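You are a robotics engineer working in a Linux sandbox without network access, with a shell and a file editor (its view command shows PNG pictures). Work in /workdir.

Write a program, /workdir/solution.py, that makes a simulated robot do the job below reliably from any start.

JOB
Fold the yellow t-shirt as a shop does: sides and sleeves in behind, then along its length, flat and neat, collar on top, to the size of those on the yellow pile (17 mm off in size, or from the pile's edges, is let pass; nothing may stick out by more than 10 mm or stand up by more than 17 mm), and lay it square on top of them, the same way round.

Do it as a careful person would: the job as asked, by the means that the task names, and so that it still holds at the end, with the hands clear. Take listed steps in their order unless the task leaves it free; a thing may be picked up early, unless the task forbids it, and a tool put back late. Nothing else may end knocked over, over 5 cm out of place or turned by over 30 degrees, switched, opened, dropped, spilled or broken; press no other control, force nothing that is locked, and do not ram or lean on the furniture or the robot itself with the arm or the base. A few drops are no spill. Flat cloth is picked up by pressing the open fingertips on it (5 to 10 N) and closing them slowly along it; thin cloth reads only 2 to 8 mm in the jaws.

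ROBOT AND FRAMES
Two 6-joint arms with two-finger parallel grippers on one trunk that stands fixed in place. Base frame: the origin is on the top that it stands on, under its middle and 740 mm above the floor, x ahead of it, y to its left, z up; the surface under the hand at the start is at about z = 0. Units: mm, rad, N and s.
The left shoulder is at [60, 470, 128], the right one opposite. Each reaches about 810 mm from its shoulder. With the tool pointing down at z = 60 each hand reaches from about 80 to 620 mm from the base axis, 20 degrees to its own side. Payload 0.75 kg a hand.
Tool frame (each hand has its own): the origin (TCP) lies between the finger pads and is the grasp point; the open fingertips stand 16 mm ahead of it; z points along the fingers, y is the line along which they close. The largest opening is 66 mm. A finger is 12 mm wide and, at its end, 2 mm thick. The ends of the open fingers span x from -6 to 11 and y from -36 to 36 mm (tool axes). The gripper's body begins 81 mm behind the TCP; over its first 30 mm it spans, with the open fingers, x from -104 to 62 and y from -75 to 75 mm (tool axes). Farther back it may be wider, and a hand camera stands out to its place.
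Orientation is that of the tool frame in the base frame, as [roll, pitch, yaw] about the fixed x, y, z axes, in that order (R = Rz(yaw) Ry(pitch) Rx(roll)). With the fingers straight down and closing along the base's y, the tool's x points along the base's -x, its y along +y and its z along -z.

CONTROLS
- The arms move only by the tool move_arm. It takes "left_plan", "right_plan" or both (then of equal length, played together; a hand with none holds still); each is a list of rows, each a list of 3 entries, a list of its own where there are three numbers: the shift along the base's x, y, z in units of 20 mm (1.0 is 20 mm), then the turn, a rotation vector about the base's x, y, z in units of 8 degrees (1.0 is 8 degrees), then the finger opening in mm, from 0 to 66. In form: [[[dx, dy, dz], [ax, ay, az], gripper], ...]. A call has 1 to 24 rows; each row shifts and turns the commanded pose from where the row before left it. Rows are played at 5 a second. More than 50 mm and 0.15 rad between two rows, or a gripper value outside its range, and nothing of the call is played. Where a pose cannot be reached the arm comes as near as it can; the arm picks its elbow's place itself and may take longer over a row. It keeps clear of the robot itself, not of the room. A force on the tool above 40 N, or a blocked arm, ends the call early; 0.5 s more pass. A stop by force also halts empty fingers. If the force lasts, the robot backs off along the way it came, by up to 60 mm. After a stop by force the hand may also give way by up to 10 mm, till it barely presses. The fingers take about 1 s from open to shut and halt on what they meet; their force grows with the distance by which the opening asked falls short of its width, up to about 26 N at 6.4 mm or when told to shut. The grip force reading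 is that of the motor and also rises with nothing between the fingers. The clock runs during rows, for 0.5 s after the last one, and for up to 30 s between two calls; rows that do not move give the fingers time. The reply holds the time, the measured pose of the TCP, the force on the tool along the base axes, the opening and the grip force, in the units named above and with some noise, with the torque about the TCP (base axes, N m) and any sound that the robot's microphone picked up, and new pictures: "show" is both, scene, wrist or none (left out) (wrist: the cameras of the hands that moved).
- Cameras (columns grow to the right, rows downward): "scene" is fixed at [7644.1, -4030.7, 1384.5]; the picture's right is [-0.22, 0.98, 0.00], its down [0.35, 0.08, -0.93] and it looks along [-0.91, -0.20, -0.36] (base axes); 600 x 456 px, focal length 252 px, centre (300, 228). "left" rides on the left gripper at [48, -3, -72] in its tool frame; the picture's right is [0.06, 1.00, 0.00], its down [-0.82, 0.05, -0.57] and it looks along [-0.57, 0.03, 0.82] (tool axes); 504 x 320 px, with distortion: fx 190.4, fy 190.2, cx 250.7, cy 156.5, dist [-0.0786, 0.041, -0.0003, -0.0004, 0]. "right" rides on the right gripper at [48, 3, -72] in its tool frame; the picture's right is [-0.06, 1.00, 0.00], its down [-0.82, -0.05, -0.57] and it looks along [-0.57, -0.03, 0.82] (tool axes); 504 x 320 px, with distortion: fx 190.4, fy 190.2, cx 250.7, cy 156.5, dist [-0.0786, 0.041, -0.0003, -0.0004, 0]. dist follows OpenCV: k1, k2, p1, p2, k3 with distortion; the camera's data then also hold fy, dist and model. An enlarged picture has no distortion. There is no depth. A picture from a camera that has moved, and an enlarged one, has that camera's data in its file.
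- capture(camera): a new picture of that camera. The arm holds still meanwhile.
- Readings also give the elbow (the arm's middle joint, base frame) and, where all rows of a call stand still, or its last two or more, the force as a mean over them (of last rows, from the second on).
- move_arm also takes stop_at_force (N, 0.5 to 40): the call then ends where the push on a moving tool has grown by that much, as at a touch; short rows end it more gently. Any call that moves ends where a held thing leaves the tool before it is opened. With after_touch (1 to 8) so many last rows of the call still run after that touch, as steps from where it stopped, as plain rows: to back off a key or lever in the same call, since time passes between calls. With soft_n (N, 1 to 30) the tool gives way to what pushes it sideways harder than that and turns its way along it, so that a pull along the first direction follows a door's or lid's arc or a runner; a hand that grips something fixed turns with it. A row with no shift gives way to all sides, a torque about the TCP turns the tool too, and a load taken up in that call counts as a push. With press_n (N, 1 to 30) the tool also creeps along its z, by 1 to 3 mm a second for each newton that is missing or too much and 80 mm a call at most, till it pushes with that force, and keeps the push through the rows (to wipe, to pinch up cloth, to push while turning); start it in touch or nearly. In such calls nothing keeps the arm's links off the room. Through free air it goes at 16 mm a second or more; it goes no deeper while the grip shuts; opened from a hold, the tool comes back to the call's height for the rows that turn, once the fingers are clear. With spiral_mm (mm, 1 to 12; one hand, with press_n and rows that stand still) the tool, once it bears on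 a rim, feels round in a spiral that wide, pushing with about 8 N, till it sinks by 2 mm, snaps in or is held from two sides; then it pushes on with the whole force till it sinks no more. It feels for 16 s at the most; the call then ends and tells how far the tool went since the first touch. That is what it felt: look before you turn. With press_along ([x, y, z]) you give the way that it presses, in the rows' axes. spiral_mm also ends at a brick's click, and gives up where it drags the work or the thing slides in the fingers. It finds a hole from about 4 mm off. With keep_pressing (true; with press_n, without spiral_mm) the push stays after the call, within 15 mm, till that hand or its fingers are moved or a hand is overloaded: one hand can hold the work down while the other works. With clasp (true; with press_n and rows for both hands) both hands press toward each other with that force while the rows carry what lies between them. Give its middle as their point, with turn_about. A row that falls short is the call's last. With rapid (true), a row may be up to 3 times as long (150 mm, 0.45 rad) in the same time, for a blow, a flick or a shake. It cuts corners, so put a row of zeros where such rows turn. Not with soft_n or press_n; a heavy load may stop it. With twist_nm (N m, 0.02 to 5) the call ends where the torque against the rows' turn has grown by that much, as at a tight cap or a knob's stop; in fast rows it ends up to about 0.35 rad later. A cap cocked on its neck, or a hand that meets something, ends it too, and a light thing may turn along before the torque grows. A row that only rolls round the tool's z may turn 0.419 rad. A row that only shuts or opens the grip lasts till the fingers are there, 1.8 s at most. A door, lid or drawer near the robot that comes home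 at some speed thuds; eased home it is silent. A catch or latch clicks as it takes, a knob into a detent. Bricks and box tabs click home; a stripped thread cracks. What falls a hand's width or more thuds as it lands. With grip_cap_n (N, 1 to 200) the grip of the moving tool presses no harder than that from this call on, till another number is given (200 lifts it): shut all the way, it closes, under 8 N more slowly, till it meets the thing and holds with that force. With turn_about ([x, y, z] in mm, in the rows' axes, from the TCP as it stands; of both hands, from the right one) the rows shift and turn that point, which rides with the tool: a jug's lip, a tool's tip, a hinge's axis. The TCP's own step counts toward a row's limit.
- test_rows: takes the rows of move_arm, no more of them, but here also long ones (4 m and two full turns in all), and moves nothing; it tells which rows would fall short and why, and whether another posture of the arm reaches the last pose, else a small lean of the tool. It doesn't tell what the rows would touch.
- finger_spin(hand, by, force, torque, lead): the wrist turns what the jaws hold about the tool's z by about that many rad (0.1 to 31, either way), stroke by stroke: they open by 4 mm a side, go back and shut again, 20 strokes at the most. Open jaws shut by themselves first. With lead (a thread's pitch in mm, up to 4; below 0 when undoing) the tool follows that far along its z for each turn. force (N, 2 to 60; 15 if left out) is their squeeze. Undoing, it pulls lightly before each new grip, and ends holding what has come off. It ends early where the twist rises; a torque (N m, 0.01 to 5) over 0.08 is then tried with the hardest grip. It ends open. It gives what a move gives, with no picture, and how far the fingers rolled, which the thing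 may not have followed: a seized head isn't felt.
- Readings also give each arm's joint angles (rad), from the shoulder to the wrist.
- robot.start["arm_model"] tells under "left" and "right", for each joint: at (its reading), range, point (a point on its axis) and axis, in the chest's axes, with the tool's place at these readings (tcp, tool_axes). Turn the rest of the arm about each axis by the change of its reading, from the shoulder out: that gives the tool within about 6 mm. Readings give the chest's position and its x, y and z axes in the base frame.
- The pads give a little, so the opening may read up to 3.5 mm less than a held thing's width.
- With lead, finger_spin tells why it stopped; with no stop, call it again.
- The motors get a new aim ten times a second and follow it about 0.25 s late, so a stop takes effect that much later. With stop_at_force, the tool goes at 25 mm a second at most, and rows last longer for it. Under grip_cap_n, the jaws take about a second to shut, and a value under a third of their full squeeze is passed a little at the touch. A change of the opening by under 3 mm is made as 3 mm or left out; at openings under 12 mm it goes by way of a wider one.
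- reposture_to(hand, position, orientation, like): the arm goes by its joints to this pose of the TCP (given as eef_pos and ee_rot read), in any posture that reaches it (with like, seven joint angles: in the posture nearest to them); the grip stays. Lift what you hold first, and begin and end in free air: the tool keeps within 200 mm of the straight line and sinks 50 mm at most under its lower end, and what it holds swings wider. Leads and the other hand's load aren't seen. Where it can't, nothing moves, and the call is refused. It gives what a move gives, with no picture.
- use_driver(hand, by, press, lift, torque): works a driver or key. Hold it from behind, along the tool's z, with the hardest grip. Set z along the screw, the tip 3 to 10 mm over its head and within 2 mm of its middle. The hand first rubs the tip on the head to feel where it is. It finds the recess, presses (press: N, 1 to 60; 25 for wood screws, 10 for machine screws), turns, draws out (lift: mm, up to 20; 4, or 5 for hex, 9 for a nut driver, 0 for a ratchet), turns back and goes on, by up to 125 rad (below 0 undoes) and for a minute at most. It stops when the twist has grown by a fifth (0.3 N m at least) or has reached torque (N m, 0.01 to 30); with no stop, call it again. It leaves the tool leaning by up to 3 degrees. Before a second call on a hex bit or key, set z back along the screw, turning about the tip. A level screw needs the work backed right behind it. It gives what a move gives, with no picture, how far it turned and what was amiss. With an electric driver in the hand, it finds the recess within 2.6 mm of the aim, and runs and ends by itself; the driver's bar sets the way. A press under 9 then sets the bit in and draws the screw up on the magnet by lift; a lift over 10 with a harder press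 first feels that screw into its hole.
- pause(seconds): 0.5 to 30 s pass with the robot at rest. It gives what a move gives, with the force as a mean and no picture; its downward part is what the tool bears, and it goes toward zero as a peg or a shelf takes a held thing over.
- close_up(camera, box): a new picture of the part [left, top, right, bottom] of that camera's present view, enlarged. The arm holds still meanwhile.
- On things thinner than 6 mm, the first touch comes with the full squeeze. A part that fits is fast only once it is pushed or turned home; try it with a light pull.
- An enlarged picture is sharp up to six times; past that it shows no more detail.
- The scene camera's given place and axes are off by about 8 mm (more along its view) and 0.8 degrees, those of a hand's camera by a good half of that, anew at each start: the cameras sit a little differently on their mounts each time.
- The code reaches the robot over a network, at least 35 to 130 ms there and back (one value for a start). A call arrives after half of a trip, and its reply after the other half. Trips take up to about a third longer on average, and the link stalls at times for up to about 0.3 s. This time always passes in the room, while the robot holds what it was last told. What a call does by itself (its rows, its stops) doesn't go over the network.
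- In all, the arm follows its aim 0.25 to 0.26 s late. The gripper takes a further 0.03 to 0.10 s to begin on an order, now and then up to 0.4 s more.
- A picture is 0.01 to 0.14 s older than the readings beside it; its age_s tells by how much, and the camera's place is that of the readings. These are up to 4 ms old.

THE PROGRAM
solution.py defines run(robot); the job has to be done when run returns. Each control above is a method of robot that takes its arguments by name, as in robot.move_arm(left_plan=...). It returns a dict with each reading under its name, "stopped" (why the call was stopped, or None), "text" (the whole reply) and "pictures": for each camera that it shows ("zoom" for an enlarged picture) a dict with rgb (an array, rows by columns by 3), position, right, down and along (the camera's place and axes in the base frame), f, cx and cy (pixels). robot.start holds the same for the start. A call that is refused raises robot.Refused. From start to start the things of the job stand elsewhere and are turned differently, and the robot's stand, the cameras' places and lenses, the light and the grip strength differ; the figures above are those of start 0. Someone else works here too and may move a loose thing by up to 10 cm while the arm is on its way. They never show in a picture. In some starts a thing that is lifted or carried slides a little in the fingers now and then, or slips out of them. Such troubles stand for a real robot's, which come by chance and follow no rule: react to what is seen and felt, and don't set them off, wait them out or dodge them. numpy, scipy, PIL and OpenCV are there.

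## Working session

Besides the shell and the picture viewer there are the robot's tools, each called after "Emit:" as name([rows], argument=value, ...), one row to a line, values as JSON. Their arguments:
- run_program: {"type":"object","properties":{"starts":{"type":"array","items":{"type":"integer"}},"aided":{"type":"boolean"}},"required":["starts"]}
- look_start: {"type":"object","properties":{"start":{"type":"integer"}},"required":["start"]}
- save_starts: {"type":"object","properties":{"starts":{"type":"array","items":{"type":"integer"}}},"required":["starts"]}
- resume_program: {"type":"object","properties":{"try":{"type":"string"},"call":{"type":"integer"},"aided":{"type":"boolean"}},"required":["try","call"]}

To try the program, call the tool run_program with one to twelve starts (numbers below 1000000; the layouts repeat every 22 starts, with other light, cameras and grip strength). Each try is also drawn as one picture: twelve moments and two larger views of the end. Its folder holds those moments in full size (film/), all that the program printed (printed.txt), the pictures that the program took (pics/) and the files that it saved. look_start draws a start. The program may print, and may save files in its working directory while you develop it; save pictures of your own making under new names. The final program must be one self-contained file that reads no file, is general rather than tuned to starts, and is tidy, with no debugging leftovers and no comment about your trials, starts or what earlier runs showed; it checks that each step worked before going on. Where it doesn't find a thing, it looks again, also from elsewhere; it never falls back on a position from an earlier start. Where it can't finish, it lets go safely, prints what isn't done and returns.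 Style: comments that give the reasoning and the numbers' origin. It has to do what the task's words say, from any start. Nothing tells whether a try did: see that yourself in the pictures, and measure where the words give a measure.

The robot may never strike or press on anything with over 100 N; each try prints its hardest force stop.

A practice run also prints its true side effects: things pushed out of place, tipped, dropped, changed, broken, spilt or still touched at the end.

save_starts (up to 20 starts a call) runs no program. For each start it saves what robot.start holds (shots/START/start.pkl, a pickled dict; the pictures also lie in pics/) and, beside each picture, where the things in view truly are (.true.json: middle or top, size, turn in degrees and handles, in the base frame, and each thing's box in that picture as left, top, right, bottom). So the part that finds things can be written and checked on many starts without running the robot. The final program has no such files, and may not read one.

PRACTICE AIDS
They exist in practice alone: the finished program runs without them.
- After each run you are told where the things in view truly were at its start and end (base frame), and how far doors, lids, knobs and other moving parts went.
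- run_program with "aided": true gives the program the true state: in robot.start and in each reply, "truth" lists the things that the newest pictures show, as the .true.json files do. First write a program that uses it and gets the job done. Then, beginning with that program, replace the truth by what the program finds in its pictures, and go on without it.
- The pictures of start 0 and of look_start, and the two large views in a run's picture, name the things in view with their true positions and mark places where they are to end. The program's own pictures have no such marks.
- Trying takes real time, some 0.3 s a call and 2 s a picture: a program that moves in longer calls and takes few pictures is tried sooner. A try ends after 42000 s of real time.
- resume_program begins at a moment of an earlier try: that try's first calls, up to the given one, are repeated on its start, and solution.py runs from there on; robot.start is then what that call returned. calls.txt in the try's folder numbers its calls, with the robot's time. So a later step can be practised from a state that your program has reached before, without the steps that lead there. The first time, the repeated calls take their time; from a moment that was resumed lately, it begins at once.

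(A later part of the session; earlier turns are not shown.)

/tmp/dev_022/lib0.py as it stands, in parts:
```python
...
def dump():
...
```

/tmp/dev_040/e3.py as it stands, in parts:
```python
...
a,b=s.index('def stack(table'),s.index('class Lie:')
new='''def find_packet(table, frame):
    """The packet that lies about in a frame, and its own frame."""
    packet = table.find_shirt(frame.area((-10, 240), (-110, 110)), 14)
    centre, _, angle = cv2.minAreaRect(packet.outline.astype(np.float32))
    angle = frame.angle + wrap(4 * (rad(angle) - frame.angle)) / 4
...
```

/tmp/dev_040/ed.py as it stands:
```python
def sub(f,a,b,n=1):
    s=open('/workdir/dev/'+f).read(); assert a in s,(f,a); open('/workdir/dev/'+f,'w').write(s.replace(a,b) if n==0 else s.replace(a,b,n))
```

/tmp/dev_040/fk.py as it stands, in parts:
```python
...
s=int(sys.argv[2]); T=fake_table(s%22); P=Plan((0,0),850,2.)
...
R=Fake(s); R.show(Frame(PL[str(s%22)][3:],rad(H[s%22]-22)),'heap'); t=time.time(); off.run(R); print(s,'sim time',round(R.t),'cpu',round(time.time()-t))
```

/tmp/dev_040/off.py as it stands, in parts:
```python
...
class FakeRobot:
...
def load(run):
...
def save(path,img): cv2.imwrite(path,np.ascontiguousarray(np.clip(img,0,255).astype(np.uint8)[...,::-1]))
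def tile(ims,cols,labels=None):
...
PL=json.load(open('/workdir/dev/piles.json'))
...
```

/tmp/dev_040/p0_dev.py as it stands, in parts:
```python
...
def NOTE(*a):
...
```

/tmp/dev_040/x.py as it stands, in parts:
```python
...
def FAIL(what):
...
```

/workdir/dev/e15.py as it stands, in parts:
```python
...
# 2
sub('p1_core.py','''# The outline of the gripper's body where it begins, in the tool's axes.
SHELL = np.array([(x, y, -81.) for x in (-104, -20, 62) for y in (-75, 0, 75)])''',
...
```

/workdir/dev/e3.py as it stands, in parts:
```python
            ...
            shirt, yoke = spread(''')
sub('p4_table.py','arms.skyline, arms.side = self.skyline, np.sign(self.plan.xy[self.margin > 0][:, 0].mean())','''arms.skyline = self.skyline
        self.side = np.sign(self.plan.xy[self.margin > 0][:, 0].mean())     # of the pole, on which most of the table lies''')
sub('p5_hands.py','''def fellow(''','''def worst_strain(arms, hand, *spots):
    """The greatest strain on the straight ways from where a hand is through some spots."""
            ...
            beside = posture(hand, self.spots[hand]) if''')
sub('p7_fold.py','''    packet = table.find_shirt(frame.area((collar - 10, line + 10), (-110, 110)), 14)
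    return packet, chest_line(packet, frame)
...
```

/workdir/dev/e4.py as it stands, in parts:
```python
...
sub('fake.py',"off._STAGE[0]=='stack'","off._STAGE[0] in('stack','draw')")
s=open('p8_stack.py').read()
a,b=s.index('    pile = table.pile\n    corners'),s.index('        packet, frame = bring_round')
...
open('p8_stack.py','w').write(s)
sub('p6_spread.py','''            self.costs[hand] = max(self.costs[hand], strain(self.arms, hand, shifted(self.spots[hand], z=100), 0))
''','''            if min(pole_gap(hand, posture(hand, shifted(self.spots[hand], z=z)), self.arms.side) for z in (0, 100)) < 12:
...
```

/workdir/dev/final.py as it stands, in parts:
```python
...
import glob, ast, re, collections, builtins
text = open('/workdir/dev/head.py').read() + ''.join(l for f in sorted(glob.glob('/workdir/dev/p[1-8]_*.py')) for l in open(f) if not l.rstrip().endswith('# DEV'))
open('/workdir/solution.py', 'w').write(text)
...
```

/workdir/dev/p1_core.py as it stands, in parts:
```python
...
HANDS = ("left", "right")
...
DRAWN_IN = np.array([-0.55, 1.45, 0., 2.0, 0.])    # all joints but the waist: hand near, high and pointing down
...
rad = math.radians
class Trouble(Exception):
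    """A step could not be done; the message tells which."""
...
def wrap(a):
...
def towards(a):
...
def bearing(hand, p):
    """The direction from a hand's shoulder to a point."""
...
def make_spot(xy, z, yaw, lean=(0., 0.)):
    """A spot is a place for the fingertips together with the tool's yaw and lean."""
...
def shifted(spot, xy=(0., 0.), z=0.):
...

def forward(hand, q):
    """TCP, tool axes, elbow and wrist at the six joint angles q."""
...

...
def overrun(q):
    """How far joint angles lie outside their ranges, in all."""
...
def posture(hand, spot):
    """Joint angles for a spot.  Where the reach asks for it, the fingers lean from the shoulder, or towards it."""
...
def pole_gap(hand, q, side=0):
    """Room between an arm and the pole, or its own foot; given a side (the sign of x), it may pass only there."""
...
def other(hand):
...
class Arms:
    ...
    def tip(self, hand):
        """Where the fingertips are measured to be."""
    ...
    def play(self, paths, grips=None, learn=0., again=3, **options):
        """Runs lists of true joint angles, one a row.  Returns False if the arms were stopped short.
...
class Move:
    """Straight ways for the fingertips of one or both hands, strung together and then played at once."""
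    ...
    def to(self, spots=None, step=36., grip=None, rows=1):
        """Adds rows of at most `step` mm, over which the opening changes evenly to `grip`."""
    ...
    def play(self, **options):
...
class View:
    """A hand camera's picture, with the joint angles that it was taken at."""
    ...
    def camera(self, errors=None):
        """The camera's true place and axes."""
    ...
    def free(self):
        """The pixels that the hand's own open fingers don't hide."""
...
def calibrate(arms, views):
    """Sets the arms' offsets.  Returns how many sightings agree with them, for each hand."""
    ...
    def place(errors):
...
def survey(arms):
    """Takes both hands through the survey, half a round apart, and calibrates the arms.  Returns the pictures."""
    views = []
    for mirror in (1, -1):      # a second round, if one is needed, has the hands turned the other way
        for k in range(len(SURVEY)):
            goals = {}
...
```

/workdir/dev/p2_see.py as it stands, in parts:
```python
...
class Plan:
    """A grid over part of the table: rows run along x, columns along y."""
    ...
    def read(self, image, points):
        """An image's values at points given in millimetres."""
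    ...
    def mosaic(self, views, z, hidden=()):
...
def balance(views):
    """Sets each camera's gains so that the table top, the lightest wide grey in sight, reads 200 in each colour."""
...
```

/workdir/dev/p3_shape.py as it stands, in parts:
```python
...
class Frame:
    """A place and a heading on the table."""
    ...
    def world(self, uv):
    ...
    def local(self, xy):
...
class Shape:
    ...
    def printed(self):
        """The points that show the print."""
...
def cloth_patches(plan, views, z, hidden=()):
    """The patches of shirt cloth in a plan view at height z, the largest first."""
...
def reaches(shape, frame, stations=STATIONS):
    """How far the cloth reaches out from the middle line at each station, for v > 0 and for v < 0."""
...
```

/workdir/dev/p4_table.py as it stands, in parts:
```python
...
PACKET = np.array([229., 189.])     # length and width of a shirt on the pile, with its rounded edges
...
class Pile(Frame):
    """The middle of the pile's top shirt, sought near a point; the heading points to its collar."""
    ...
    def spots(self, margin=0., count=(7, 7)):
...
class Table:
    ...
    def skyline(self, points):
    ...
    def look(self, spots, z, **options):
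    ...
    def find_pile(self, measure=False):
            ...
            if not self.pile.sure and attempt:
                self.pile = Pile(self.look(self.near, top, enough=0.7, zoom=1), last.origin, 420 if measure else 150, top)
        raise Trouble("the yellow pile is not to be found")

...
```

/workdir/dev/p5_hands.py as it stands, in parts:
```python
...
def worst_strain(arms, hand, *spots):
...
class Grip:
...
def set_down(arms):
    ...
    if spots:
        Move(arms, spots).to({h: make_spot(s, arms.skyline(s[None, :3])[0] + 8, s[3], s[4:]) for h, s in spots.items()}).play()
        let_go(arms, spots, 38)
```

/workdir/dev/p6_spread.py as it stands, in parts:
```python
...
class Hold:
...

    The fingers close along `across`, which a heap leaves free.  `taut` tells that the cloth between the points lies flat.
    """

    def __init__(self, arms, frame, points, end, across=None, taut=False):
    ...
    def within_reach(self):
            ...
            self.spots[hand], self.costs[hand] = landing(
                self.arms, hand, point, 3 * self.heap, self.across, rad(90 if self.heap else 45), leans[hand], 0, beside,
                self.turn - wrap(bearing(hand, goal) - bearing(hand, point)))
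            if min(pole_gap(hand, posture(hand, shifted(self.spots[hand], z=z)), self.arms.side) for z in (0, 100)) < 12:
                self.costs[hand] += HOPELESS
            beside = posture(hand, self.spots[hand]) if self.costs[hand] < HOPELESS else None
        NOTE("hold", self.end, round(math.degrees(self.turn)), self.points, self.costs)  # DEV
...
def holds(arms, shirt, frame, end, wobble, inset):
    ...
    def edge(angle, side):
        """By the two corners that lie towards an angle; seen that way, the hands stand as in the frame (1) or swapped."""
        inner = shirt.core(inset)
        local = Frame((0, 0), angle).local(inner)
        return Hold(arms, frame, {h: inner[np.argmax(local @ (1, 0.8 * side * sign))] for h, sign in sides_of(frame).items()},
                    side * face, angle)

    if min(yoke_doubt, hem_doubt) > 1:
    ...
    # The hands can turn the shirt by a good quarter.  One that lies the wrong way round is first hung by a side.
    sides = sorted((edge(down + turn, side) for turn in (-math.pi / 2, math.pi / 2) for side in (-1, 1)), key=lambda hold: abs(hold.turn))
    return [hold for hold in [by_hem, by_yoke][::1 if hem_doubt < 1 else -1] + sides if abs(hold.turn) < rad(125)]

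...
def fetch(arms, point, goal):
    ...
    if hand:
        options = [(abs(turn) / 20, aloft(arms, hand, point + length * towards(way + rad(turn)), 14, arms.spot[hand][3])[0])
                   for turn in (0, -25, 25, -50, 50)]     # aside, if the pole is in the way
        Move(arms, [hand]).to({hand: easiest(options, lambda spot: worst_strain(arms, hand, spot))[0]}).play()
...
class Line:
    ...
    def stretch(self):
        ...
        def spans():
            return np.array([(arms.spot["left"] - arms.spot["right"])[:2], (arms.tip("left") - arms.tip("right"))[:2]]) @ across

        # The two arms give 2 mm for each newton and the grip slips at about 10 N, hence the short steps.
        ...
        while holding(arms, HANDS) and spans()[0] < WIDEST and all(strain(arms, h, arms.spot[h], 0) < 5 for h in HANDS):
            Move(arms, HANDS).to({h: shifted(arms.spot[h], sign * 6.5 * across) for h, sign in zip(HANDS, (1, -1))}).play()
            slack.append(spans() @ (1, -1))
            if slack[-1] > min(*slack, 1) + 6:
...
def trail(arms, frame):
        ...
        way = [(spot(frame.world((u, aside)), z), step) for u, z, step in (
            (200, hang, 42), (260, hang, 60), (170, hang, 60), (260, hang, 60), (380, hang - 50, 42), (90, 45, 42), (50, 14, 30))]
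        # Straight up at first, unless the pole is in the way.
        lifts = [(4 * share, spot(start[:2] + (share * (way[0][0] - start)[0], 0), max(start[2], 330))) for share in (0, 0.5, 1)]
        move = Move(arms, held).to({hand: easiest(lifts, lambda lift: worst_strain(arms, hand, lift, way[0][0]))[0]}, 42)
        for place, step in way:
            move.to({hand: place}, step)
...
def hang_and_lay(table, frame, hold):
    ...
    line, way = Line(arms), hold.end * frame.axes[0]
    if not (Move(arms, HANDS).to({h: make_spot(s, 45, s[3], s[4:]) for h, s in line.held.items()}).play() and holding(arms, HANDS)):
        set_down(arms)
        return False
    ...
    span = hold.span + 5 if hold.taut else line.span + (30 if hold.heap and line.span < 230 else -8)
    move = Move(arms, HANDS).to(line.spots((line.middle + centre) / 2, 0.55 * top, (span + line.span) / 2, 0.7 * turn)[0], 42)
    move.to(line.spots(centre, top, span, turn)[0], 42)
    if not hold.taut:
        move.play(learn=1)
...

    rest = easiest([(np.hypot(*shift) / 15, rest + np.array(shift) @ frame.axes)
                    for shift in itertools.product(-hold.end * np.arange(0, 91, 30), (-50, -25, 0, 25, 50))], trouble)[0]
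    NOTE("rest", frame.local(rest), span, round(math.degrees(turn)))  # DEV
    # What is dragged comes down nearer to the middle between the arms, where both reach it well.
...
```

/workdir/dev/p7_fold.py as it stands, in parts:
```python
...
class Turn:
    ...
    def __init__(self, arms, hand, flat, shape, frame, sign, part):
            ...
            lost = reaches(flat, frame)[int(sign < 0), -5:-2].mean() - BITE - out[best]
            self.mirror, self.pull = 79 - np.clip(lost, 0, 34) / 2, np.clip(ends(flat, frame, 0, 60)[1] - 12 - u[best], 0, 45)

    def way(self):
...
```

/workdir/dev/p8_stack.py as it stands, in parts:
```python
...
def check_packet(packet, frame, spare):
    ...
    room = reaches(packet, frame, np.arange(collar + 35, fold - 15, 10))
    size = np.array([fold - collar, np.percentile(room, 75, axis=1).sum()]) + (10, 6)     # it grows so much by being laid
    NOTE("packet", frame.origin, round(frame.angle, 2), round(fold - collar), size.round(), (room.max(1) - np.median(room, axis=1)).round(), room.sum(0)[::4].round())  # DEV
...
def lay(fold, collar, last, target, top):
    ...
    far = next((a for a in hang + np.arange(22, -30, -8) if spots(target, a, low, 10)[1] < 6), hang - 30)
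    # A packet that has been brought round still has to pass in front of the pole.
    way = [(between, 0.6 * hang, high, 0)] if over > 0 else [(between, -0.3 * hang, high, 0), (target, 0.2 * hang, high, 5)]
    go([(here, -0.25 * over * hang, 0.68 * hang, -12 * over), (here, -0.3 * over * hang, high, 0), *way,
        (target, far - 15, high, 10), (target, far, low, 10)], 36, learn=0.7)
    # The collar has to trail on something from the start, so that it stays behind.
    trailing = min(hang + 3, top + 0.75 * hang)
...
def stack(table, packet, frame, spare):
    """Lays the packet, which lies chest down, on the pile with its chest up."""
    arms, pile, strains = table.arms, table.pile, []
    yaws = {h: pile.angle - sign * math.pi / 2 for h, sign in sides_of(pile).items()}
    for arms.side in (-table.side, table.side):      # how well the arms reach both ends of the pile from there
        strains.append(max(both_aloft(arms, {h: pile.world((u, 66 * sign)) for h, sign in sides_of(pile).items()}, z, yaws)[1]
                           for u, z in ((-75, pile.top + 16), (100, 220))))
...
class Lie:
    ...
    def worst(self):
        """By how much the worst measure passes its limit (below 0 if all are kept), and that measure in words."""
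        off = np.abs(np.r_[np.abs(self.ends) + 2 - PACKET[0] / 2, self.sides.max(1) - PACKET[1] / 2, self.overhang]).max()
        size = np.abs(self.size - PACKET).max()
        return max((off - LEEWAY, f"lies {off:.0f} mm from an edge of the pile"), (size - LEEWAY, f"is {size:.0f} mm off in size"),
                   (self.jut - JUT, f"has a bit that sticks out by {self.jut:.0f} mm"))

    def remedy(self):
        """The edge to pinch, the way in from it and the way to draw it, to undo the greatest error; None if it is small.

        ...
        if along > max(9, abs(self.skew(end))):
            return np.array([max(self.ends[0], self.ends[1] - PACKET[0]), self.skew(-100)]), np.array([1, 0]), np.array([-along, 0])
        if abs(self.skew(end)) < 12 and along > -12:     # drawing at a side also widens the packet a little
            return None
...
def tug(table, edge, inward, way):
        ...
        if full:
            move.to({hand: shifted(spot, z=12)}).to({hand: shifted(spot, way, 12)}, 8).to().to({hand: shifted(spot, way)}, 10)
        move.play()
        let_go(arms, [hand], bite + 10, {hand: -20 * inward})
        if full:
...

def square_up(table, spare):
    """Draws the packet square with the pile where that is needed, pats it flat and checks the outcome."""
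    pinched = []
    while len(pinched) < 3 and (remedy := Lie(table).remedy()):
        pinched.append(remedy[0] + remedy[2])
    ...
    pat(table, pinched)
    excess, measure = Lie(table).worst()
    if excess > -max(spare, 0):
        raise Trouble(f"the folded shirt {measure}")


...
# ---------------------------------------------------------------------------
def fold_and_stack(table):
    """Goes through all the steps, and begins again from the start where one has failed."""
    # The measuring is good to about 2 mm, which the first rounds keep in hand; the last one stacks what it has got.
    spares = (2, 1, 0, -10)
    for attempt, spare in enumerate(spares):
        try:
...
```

```bash
cd /workdir/dev; cat > /tmp/e.py <<'E'
import sys; sys.path.insert(0,'/workdir/dev')
from ed import sub
f='p4_table.py'
sub(f, '''        views = []
        for q in easiest(options, lambda poses: sum(100 * overrun(q) + max(0., 25 - pole_gap(hand, q)) for q in poses))[0]:
''', '''        poses = easiest(options, lambda poses: sum(100 * overrun(q) + max(0, 25 - pole_gap(hand, q)) for q in poses))[0]
        views = []
        for q in poses:
''')
sub(f, '''                self.pile = Pile(self.look(self.near, top, enough=0.7, zoom=1), last.origin, 420 if measure else 150, top)
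''', '''                views = self.look(self.near, top, enough=0.7, zoom=1)
                self.pile = Pile(views, last.origin, 420 if measure else 150, top)
''')
f='p5_hands.py'
sub(f, '''        Move(arms, spots).to({h: make_spot(s, arms.skyline(s[None, :3])[0] + 8, s[3], s[4:]) for h, s in spots.items()}).play()
''', '''        Move(arms, spots).to({h: at_height(s, arms.skyline(s[None, :3])[0] + 8) for h, s in spots.items()}).play()
''')
sub('p1_core.py', '''def forward(hand, q):''', '''def at_height(spot, z):
    return make_spot(spot, z, spot[3], spot[4:])


def forward(hand, q):''')
f='p6_spread.py'
sub(f, '''    The fingers close along `across`, which a heap leaves free.  `taut` tells that the cloth between the points lies flat.
''', '''    The fingers close along `across`, which a heap leaves free.
    `taut` tells that the cloth between the points lies flat.
''')
sub(f, '''                self.arms, hand, point, 3 * self.heap, self.across, rad(90 if self.heap else 45), leans[hand], 0, beside,
                self.turn - wrap(bearing(hand, goal) - bearing(hand, point)))
            if min(pole_gap(hand, posture(hand, shifted(self.spots[hand], z=z)), self.arms.side) for z in (0, 100)) < 12:
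''', '''                self.arms, hand, point, 3 * self.heap, self.across, rad(90 if self.heap else 45), leans[hand],
                beside=beside, twist=self.turn - wrap(bearing(hand, goal) - bearing(hand, point)))
            descent = [posture(hand, shifted(self.spots[hand], z=z)) for z in (100, 0)]
            if min(pole_gap(hand, q, self.arms.side) for q in descent) < 12:
''')
sub(f, '''"""By the two corners that lie towards an angle; seen that way, the hands stand as in the frame (1) or swapped."""''',
       '''"""By the two corners towards an angle; seen that way, the hands stand as in the frame (1) or swapped (-1)."""''')
sub(f, '''        return Hold(arms, frame, {h: inner[np.argmax(local @ (1, 0.8 * side * sign))] for h, sign in sides_of(frame).items()},
                    side * face, angle)
''', '''        corners = {h: inner[np.argmax(local @ (1, 0.8 * side * sign))] for h, sign in sides_of(frame).items()}
        return Hold(arms, frame, corners, side * face, angle)
''')
sub(f, '''    sides = sorted((edge(down + turn, side) for turn in (-math.pi / 2, math.pi / 2) for side in (-1, 1)), key=lambda hold: abs(hold.turn))
''', '''    sides = [edge(down + turn, side) for turn in (-math.pi / 2, math.pi / 2) for side in (-1, 1)]
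    sides.sort(key=lambda hold: abs(hold.turn))
''')
sub(f, '''        options = [(abs(turn) / 20, aloft(arms, hand, point + length * towards(way + rad(turn)), 14, arms.spot[hand][3])[0])
''', '''        yaw = arms.spot[hand][3]
        options = [(abs(turn) / 20, aloft(arms, hand, point + length * towards(way + rad(turn)), 14, yaw)[0])
''')
sub(f, '''            return np.array([(arms.spot["left"] - arms.spot["right"])[:2], (arms.tip("left") - arms.tip("right"))[:2]]) @ across
''', '''            """The span that is asked for, and the one that is reached."""
            return np.array([(place("left") - place("right"))[:2] @ across for place in (arms.spot.get, arms.tip)])
''')
sub(f, '''            Move(arms, HANDS).to({h: shifted(arms.spot[h], sign * 6.5 * across) for h, sign in zip(HANDS, (1, -1))}).play()
''', '''            apart = {h: shifted(arms.spot[h], sign * 6.5 * across) for h, sign in zip(HANDS, (1, -1))}
            Move(arms, HANDS).to(apart).play()
''')
sub(f, '''            (200, hang, 42), (260, hang, 60), (170, hang, 60), (260, hang, 60), (380, hang - 50, 42), (90, 45, 42), (50, 14, 30))]
''', '''            (200, hang, 42), (260, hang, 60), (170, hang, 60), (260, hang, 60),
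            (380, hang - 50, 42), (90, 45, 42), (50, 14, 30))]
''')
sub(f, '''        lifts = [(4 * share, spot(start[:2] + (share * (way[0][0] - start)[0], 0), max(start[2], 330))) for share in (0, 0.5, 1)]
        move = Move(arms, held).to({hand: easiest(lifts, lambda lift: worst_strain(arms, hand, lift, way[0][0]))[0]}, 42)
''', '''        top = way[0][0]
        lifts = [(4 * share, spot(start[:2] + (share * (top - start)[0], 0), max(start[2], 330)))
                 for share in (0, 0.5, 1)]
        move = Move(arms, held).to({hand: easiest(lifts, lambda lift: worst_strain(arms, hand, lift, top))[0]}, 42)
''')
sub(f, '''    if not (Move(arms, HANDS).to({h: make_spot(s, 45, s[3], s[4:]) for h, s in line.held.items()}).play() and holding(arms, HANDS)):
''', '''    if not (Move(arms, HANDS).to({h: at_height(s, 45) for h, s in line.held.items()}).play() and holding(arms, HANDS)):
''')
sub(f, '''    move = Move(arms, HANDS).to(line.spots((line.middle + centre) / 2, 0.55 * top, (span + line.span) / 2, 0.7 * turn)[0], 42)
    move.to(line.spots(centre, top, span, turn)[0], 42)
''', '''    halfway = line.spots((line.middle + centre) / 2, 0.55 * top, (span + line.span) / 2, 0.7 * turn)[0]
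    move = Move(arms, HANDS).to(halfway, 42).to(line.spots(centre, top, span, turn)[0], 42)
''')
sub(f, '''    rest = easiest([(np.hypot(*shift) / 15, rest + np.array(shift) @ frame.axes)
                    for shift in itertools.product(-hold.end * np.arange(0, 91, 30), (-50, -25, 0, 25, 50))], trouble)[0]
''', '''    shifts = itertools.product(-hold.end * np.arange(0, 91, 30), (-50, -25, 0, 25, 50))
    rest = easiest([(np.hypot(*shift) / 15, rest + np.array(shift) @ frame.axes) for shift in shifts], trouble)[0]
''')
f='p7_fold.py'
sub(f, '''            self.mirror, self.pull = 79 - np.clip(lost, 0, 34) / 2, np.clip(ends(flat, frame, 0, 60)[1] - 12 - u[best], 0, 45)
''', '''            self.mirror = 79 - np.clip(lost, 0, 34) / 2
            self.pull = np.clip(ends(flat, frame, 0, 60)[1] - 12 - u[best], 0, 45)
''')
f='p8_stack.py'
sub(f, '''+ (10, 6)     # it grows so much by being laid''', '''+ (10, 6)     # laying adds this much''')
sub(f, '''    # A packet that has been brought round still has to pass in front of the pole.
    way = [(between, 0.6 * hang, high, 0)] if over > 0 else [(between, -0.3 * hang, high, 0), (target, 0.2 * hang, high, 5)]
''', '''    way = [(between, 0.6 * hang, high, 0)]
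    if over < 0:      # a packet that has been brought round still has to pass in front of the pole
        way = [(between, -0.3 * hang, high, 0), (target, 0.2 * hang, high, 5)]
''')
sub(f, '''    arms, pile, strains = table.arms, table.pile, []
    yaws = {h: pile.angle - sign * math.pi / 2 for h, sign in sides_of(pile).items()}
''', '''    arms, pile, sides, strains = table.arms, table.pile, sides_of(table.pile), []
    yaws = {h: pile.angle - sign * math.pi / 2 for h, sign in sides.items()}
''')
sub(f, '''for h, sign in sides_of(pile).items()}, z, yaws)[1]''', '''for h, sign in sides.items()}, z, yaws)[1]''')
sub(f, '''        off = np.abs(np.r_[np.abs(self.ends) + 2 - PACKET[0] / 2, self.sides.max(1) - PACKET[1] / 2, self.overhang]).max()
        size = np.abs(self.size - PACKET).max()
        return max((off - LEEWAY, f"lies {off:.0f} mm from an edge of the pile"), (size - LEEWAY, f"is {size:.0f} mm off in size"),
''', '''        edges = np.r_[np.abs(self.ends) + 2 - PACKET[0] / 2, self.sides.max(1) - PACKET[1] / 2, self.overhang]
        off, size = np.abs(edges).max(), np.abs(self.size - PACKET).max()
        return max((off - LEEWAY, f"lies {off:.0f} mm from an edge of the pile"),
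                   (size - LEEWAY, f"is {size:.0f} mm off in size"),
''')
sub(f, '''"""The edge to pinch, the way in from it and the way to draw it, to undo the greatest error; None if it is small.''',
       '''"""The edge to pinch, the way in from it and the way to draw it, to undo the worst error; None if it is small.''')
sub(f, '''            return np.array([max(self.ends[0], self.ends[1] - PACKET[0]), self.skew(-100)]), np.array([1, 0]), np.array([-along, 0])
''', '''            fold = np.array([max(self.ends[0], self.ends[1] - PACKET[0]), self.skew(-100)])
            return fold, np.array([1, 0]), np.array([-along, 0])
''')
sub(f, '''            move.to({hand: shifted(spot, z=12)}).to({hand: shifted(spot, way, 12)}, 8).to().to({hand: shifted(spot, way)}, 10)
''', '''            move.to({hand: shifted(spot, z=12)}).to({hand: shifted(spot, way, 12)}, 8)
            move.to().to({hand: shifted(spot, way)}, 10)
''')
sub(f, '''    """Draws the packet square with the pile where that is needed, pats it flat and checks the outcome."""''',
       '''    """Draws the packet square with the pile where that is needed, pats it flat and checks it.  Returns its size."""''')
sub(f, '''    excess, measure = Lie(table).worst()
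    if excess > -max(spare, 0):
        raise Trouble(f"the folded shirt {measure}")
''', '''    lie = Lie(table)
    excess, measure = lie.worst()
    if excess > -max(spare, 0):
        raise Trouble(f"the folded shirt {measure}")
    return lie.size
''')
sub(f, '''            square_up(table, spare)
            FAIL("pile")  # DEV
            return
''', '''            return square_up(table, spare)
''')
sub(f, '''and begins again from the start where one has failed."""''', '''and begins again where one has failed.  Returns the folded shirt's size."""''')
sub(f, '''        fold_and_stack(table)
        print("The shirt is folded and lies on the pile.")
    except (Trouble, robot.Refused) as trouble:
        print(f"The shirt is not folded and on the pile: {trouble}.")
''', '''        length, width = fold_and_stack(table)
        print(f"The shirt is folded to {length:.0f} by {width:.0f} mm and lies on the pile.")
    except (Trouble, robot.Refused) as trouble:
        print(f"The shirt does not lie neatly folded on the pile: {trouble}.")
''')
E
python3 /tmp/e.py; python3 final.py;  awk 'length>120{print NR": "$0}' ../solution.py; cat fk.py | head -70
```

```text
2241 lines; over 120: 0 longest 120
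[]
from fake import *
s=int(sys.argv[2]); T=fake_table(s%22); P=Plan((0,0),850,2.)
base=np.where((T.plan.read(T.margin,P.xy)>-5)[...,None],200,np.array([120,100,90])).astype(np.uint8)
def poly(m,pts,c): cv2.fillPoly(m,[((np.array(pts)-P.origin)/P.cell)[:,::-1].round().astype(np.int32)],c)
def rect(F,u0,u1,v): return F.world([(u0,-v),(u1,-v),(u1,v),(u0,v)])
Y=(230,190,70)
top=np.zeros(P.shape+(3,),np.uint8); poly(top,rect(T.pile,-114,111,92),Y); poly(top,rect(T.pile,-15,15,65),(110,90,120)); poly(top,rect(T.pile,-65,-42,65),(110,90,120))
def show(R,F,what):
    m=base.copy(); h=np.vstack([HALF_YOKE,[(48,150),(95,225),(170,185),(165,153),(430,153)]])
    if what=='heap':
        a=np.linspace(0,6.28,30); poly(m,F.world(np.c_[120*np.cos(a),85*np.sin(a)]),Y)
    else: poly(m,{'flat':F.world(np.vstack([h,h[::-1]*[1,-1]])),'strip':rect(F,0,430,88),'packet':rect(F,0,219,90)}[what],Y)
    R.tex=(P,m); R.top=top
Fake.show=show
H={0:-12,1:-46,2:1,3:-26,4:9,5:-19,6:-38,7:-53,8:-50,9:8,10:-19,11:-8,12:-57,13:0,14:6,15:-34,16:-26,17:148,18:-10,19:-47,20:-38,21:-52}
os.makedirs(f'/tmp/dry/{s}',exist_ok=True);os.chdir(f'/tmp/dry/{s}')
exec(compile(open('/workdir/dev/'+sys.argv[1]).read(),'x','exec'),off.__dict__)
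off.calibrate=lambda a,v: dict(left=999,right=999)
R=Fake(s); R.show(Frame(PL[str(s%22)][3:],rad(H[s%22]-22)),'heap'); t=time.time(); off.run(R); print(s,'sim time',round(R.t),'cpu',round(time.time()-t))
```

```bash
cd /workdir/dev; cat > /tmp/e.py <<'E'
import sys; sys.path.insert(0,'/workdir/dev')
from ed import sub
f='p8_stack.py'
sub(f, '''    except (Trouble, robot.Refused) as trouble:
        print(f"The shirt does not lie neatly folded on the pile: {trouble}.")
    except Exception: import traceback; NOTE("CRASH", traceback.format_exc()); print("crash")  # DEV
''', '''    except Exception as trouble:      # whatever it is, it is told, and the hands let go
        print(f"The shirt does not lie neatly folded on the pile: {trouble}.")
        import traceback; NOTE("CRASH", traceback.format_exc())  # DEV
''')
E
python3 /tmp/e.py; ./dryall.sh 0 17 5 12 15 21; cat /tmp/dry/out{0,17}.txt | tail -8 | cut -c1-200
cat > pv.py <<'E'
# views from a try's saved pictures (no log needed)
from off import *
from PIL import Image
SEAT={'left':(np.array([49.,-4.4,-70.6]),np.array([[.0597,-.8166,-.574],[.9982,.0497,.033],[.0015,-.575,.818]])),'right':(np.array([46.7,3.4,-72.]),np.array([[-.06,-.8164,-.5744],[.9982,-.049,-.035],[.0003,-.5754,.8179]]))}
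def pics(d): return sorted((f[:-5] for f in glob.glob(d+'/pics/*.json') if re.search('(left|right)',f[-12:])),key=lambda f:int(f.split('/')[-1].split('_')[0]))
class Replay:
    def __init__(s,d):
        s.d=d; s.files=[f for f in pics(d) if '/000_' not in f]; s.arms=A=Arms(FakeRobot(pickle.load(open('/workdir/shots/0/start.pkl','rb'))))
        c=f'/tmp/cal_{os.path.basename(d)}.pkl'
        if not os.path.exists(c):
            vs=[s.view(f) for f in s.files[:30]]; calibrate(A,vs[:24]); balance(vs); pickle.dump((A.offset,A.mount,A.gain),open(c,'wb'))
        A.offset,A.mount,A.gain=pickle.load(open(c,'rb'))
    def view(s,f):
        h=f.split('_')[-1]; p=json.load(open(f+'.json')); p['rgb']=np.array(Image.open(f+'.png').convert('RGB')); A=s.arms
        ax=Rotation.from_matrix(np.array([p[a] for a in ('right','down','along')]).T); r=ax*Rotation.from_matrix(SEAT[h][1]).inv()
        A.reading=dict(A.reading); A.reading[h+'_eef_pos']=np.array(p['position'])-r.apply(SEAT[h][0]); A.reading[h+'_ee_rot']=r.as_euler('xyz')
        A.goal[other(h)]=np.r_[0,DRAWN_IN]; return View(A,h,p)
    def overlooks(s):
        """triples of pictures taken from one place"""
        P=[(f.split('_')[-1],np.array(json.load(open(f+'.json'))['position'])) for f in s.files]; out=[]; k=24
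        while k<len(P)-2:
            if P[k][0]==P[k+1][0]==P[k+2][0] and max(np.linalg.norm(P[k+i][1]-P[k+1][1]) for i in (0,2))<22 and P[k][1][2]>300 and np.linalg.norm(P[k][1]-P[-1][1])<160: out.append(s.files[k:k+3]); k+=3
            else: k+=1
        return out
E
cat > t62.py <<'E'
# t62.py RUN [start:x,y,yaw ...]: the final lay, measured in the true pile frame from the saved pictures -> /tmp/a.png
from pv import *
moved={a.split(':')[0]:[float(x) for x in a.split(':')[1].split(',')] for a in sys.argv[2:]}
ims=[];lab=[]
for d in sorted(glob.glob(f'/workdir/runs/{sys.argv[1]}_start*')):
    s=d.split('start')[-1]; R=Replay(d); q=PL[str(int(s)%22)][:3]
    if s in moved: q=moved[s][:2]+[moved[s][2]+90]
    F=Frame(q[:2],rad(q[2])); vs=[R.view(f) for f in R.files[-3:]]; P=Plan(F.origin,190,1.5)
    calls=open(d+'/calls.txt').read().strip().split('\n')[-1].split()
    try:
        sh=cloth_patches(P,vs,72)[0]; l=F.local(sh.outline); lo,hi=l.min(0),l.max(0); ink=F.local(sh.printed()).mean(0)
        r=reaches(sh,F,np.arange(lo[0]+25,ink[0]+92,3.))
        print(s,int(s)%22,'u',lo[0].round(),hi[0].round(),'v',lo[1].round(),hi[1].round(),'size',(hi-lo).round(),'step',np.abs(r[:,5:]-r[:,:-5]).max().round(),'ink',ink.round(),'cam',F.local(vs[1].camera()[0]).round(),'t',calls[1])
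    except Exception as e: print(s,'??',e)
    Q=Plan((0,0),(150,130),1.); Q.xy=F.world(Q.xy); im=np.ascontiguousarray(np.clip(Q.mosaic(vs,72)[0],0,255).astype(np.uint8)[::-1,::-1])
    cv2.rectangle(im,(130-94,150-114),(130+94,150+114),(0,0,255),1); ims.append(im); lab.append(s)
save('/tmp/a.png',tile(ims,min(6,len(ims)),lab))
E
time python3 t62.py 040
```

```text
--- 0 sim time 328 cpu 23  FAKE: 
--- 17 sim time 493 cpu 33  FAKE: 
    fetch
    fetch
    fetch
    fetch
    length 482 TIGHT arms 38 pole 23 intrusion 0 joints -0.05
    stack 578 TIGHT arms 7 pole 26 intrusion 0 joints 0.01
--- 5 sim time 322 cpu 25  FAKE: 
--- 12 sim time 327 cpu 23  FAKE: 
--- 15 sim time 328 cpu 25  FAKE: 
--- 21 sim time 318 cpu 28  FAKE: 
The shirt is folded to 217 by 178 mm and lies on the pile.
0 sim time 328 cpu 23
The shirt is folded to 218 by 178 mm and lies on the pile.
17 sim time 493 cpu 33
419 1 u -120.0 109.0 v -97.0 90.0 size [229. 187.] step 8.0 ink [-12.  -3.] cam [0. 9.] t 819.4
420 2 u -112.0 121.0 v -98.0 90.0 size [233. 187.] step 2.0 ink [-6. -3.] cam [2. 9.] t 903.7
421 3 u -113.0 117.0 v -106.0 99.0 size [230. 204.] step 7.0 ink [-7.  5.] cam [3. 6.] t 382.7
422 4 u -119.0 117.0 v -96.0 104.0 size [236. 200.] step 6.0 ink [-8. -6.] cam [5. 2.] t 336.4
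423 5 u -112.0 128.0 v -95.0 85.0 size [240. 180.] step 3.0 ink [ -1. -11.] cam [-1.  0.] t 520.2
425 7 u -115.0 126.0 v -98.0 96.0 size [240. 195.] step 4.0 ink [-8. -8.] cam [6. 8.] t 365.4
426 8 u -114.0 126.0 v -96.0 103.0 size [240. 199.] step 3.0 ink [-9. -7.] cam [-3.  5.] t 466.7
435 17 u -114.0 121.0 v -108.0 92.0 size [235. 200.] step 6.0 ink [-17. -16.] cam [-1.  0.] t 828.6
444 4 u -118.0 105.0 v -91.0 99.0 size [222. 190.] step 3.0 ink [-25.   8.] cam [4. 0.] t 429.7
457 17 u -129.0 118.0 v -101.0 100.0 size [247. 201.] step 5.0 ink [-15.  -4.] cam [ 2. -1.] t 1122.6
479 17 u -115.0 119.0 v -104.0 94.0 size [234. 198.] step 5.0 ink [-11.  -5.] cam [ 1. 13.] t 1213.1
501 17 u -134.0 108.0 v -105.0 94.0 size [242. 199.] step 6.0 ink [-30.  11.] cam [ 8. -6.] t 934.5
real	2m23.883s
user	3m51.318s
sys	0m4.297s
```

```bash
cd /workdir/dev; python3 final.py; tail -45 ../solution.py
```

```text
2241 lines; over 120: 0 longest 120
[]
        pinched.append(remedy[0] + remedy[2])
        if not tug(table, *remedy):
            break
    pat(table, pinched)
    lie = Lie(table)
    excess, measure = lie.worst()
    if excess > -max(spare, 0):
        raise Trouble(f"the folded shirt {measure}")
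    return lie.size


# ---------------------------------------------------------------------------
# The whole job.
# ---------------------------------------------------------------------------
def fold_and_stack(table):
    """Goes through all the steps, and begins again where one has failed.  Returns the folded shirt's size."""
    # The measuring is good to about 2 mm, which the first rounds keep in hand; the last one stacks what it has got.
    spares = (2, 1, 0, -10)
    for attempt, spare in enumerate(spares):
        try:
            table.arms.side = table.side
            shirt, yoke = spread(table, unfold(table) if attempt else table.find_shirt(table.heap, 10))
            strip, frame = fold_sides(table, shirt, yoke)
            packet, frame = fold_length(table, strip, frame)
            stack(table, packet, frame, spare)
            return square_up(table, spare)
        except (Trouble, table.arms.robot.Refused) as trouble:
            if attempt == len(spares) - 1:
                raise
            print(f"Beginning again: {trouble}.")
            set_down(table.arms)


def run(robot):
    arms = Arms(robot)
    try:
        table = Table(arms, survey(arms))
        length, width = fold_and_stack(table)
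        print(f"The shirt is folded to {length:.0f} by {width:.0f} mm and lies on the pile.")
    except Exception as trouble:      # whatever it is, it is told, and the hands let go
        print(f"The shirt does not lie neatly folded on the pile: {trouble}.")
    finally:
        with contextlib.suppress(Trouble, robot.Refused):
            set_down(arms)
            stand_back(arms, *HANDS)
```

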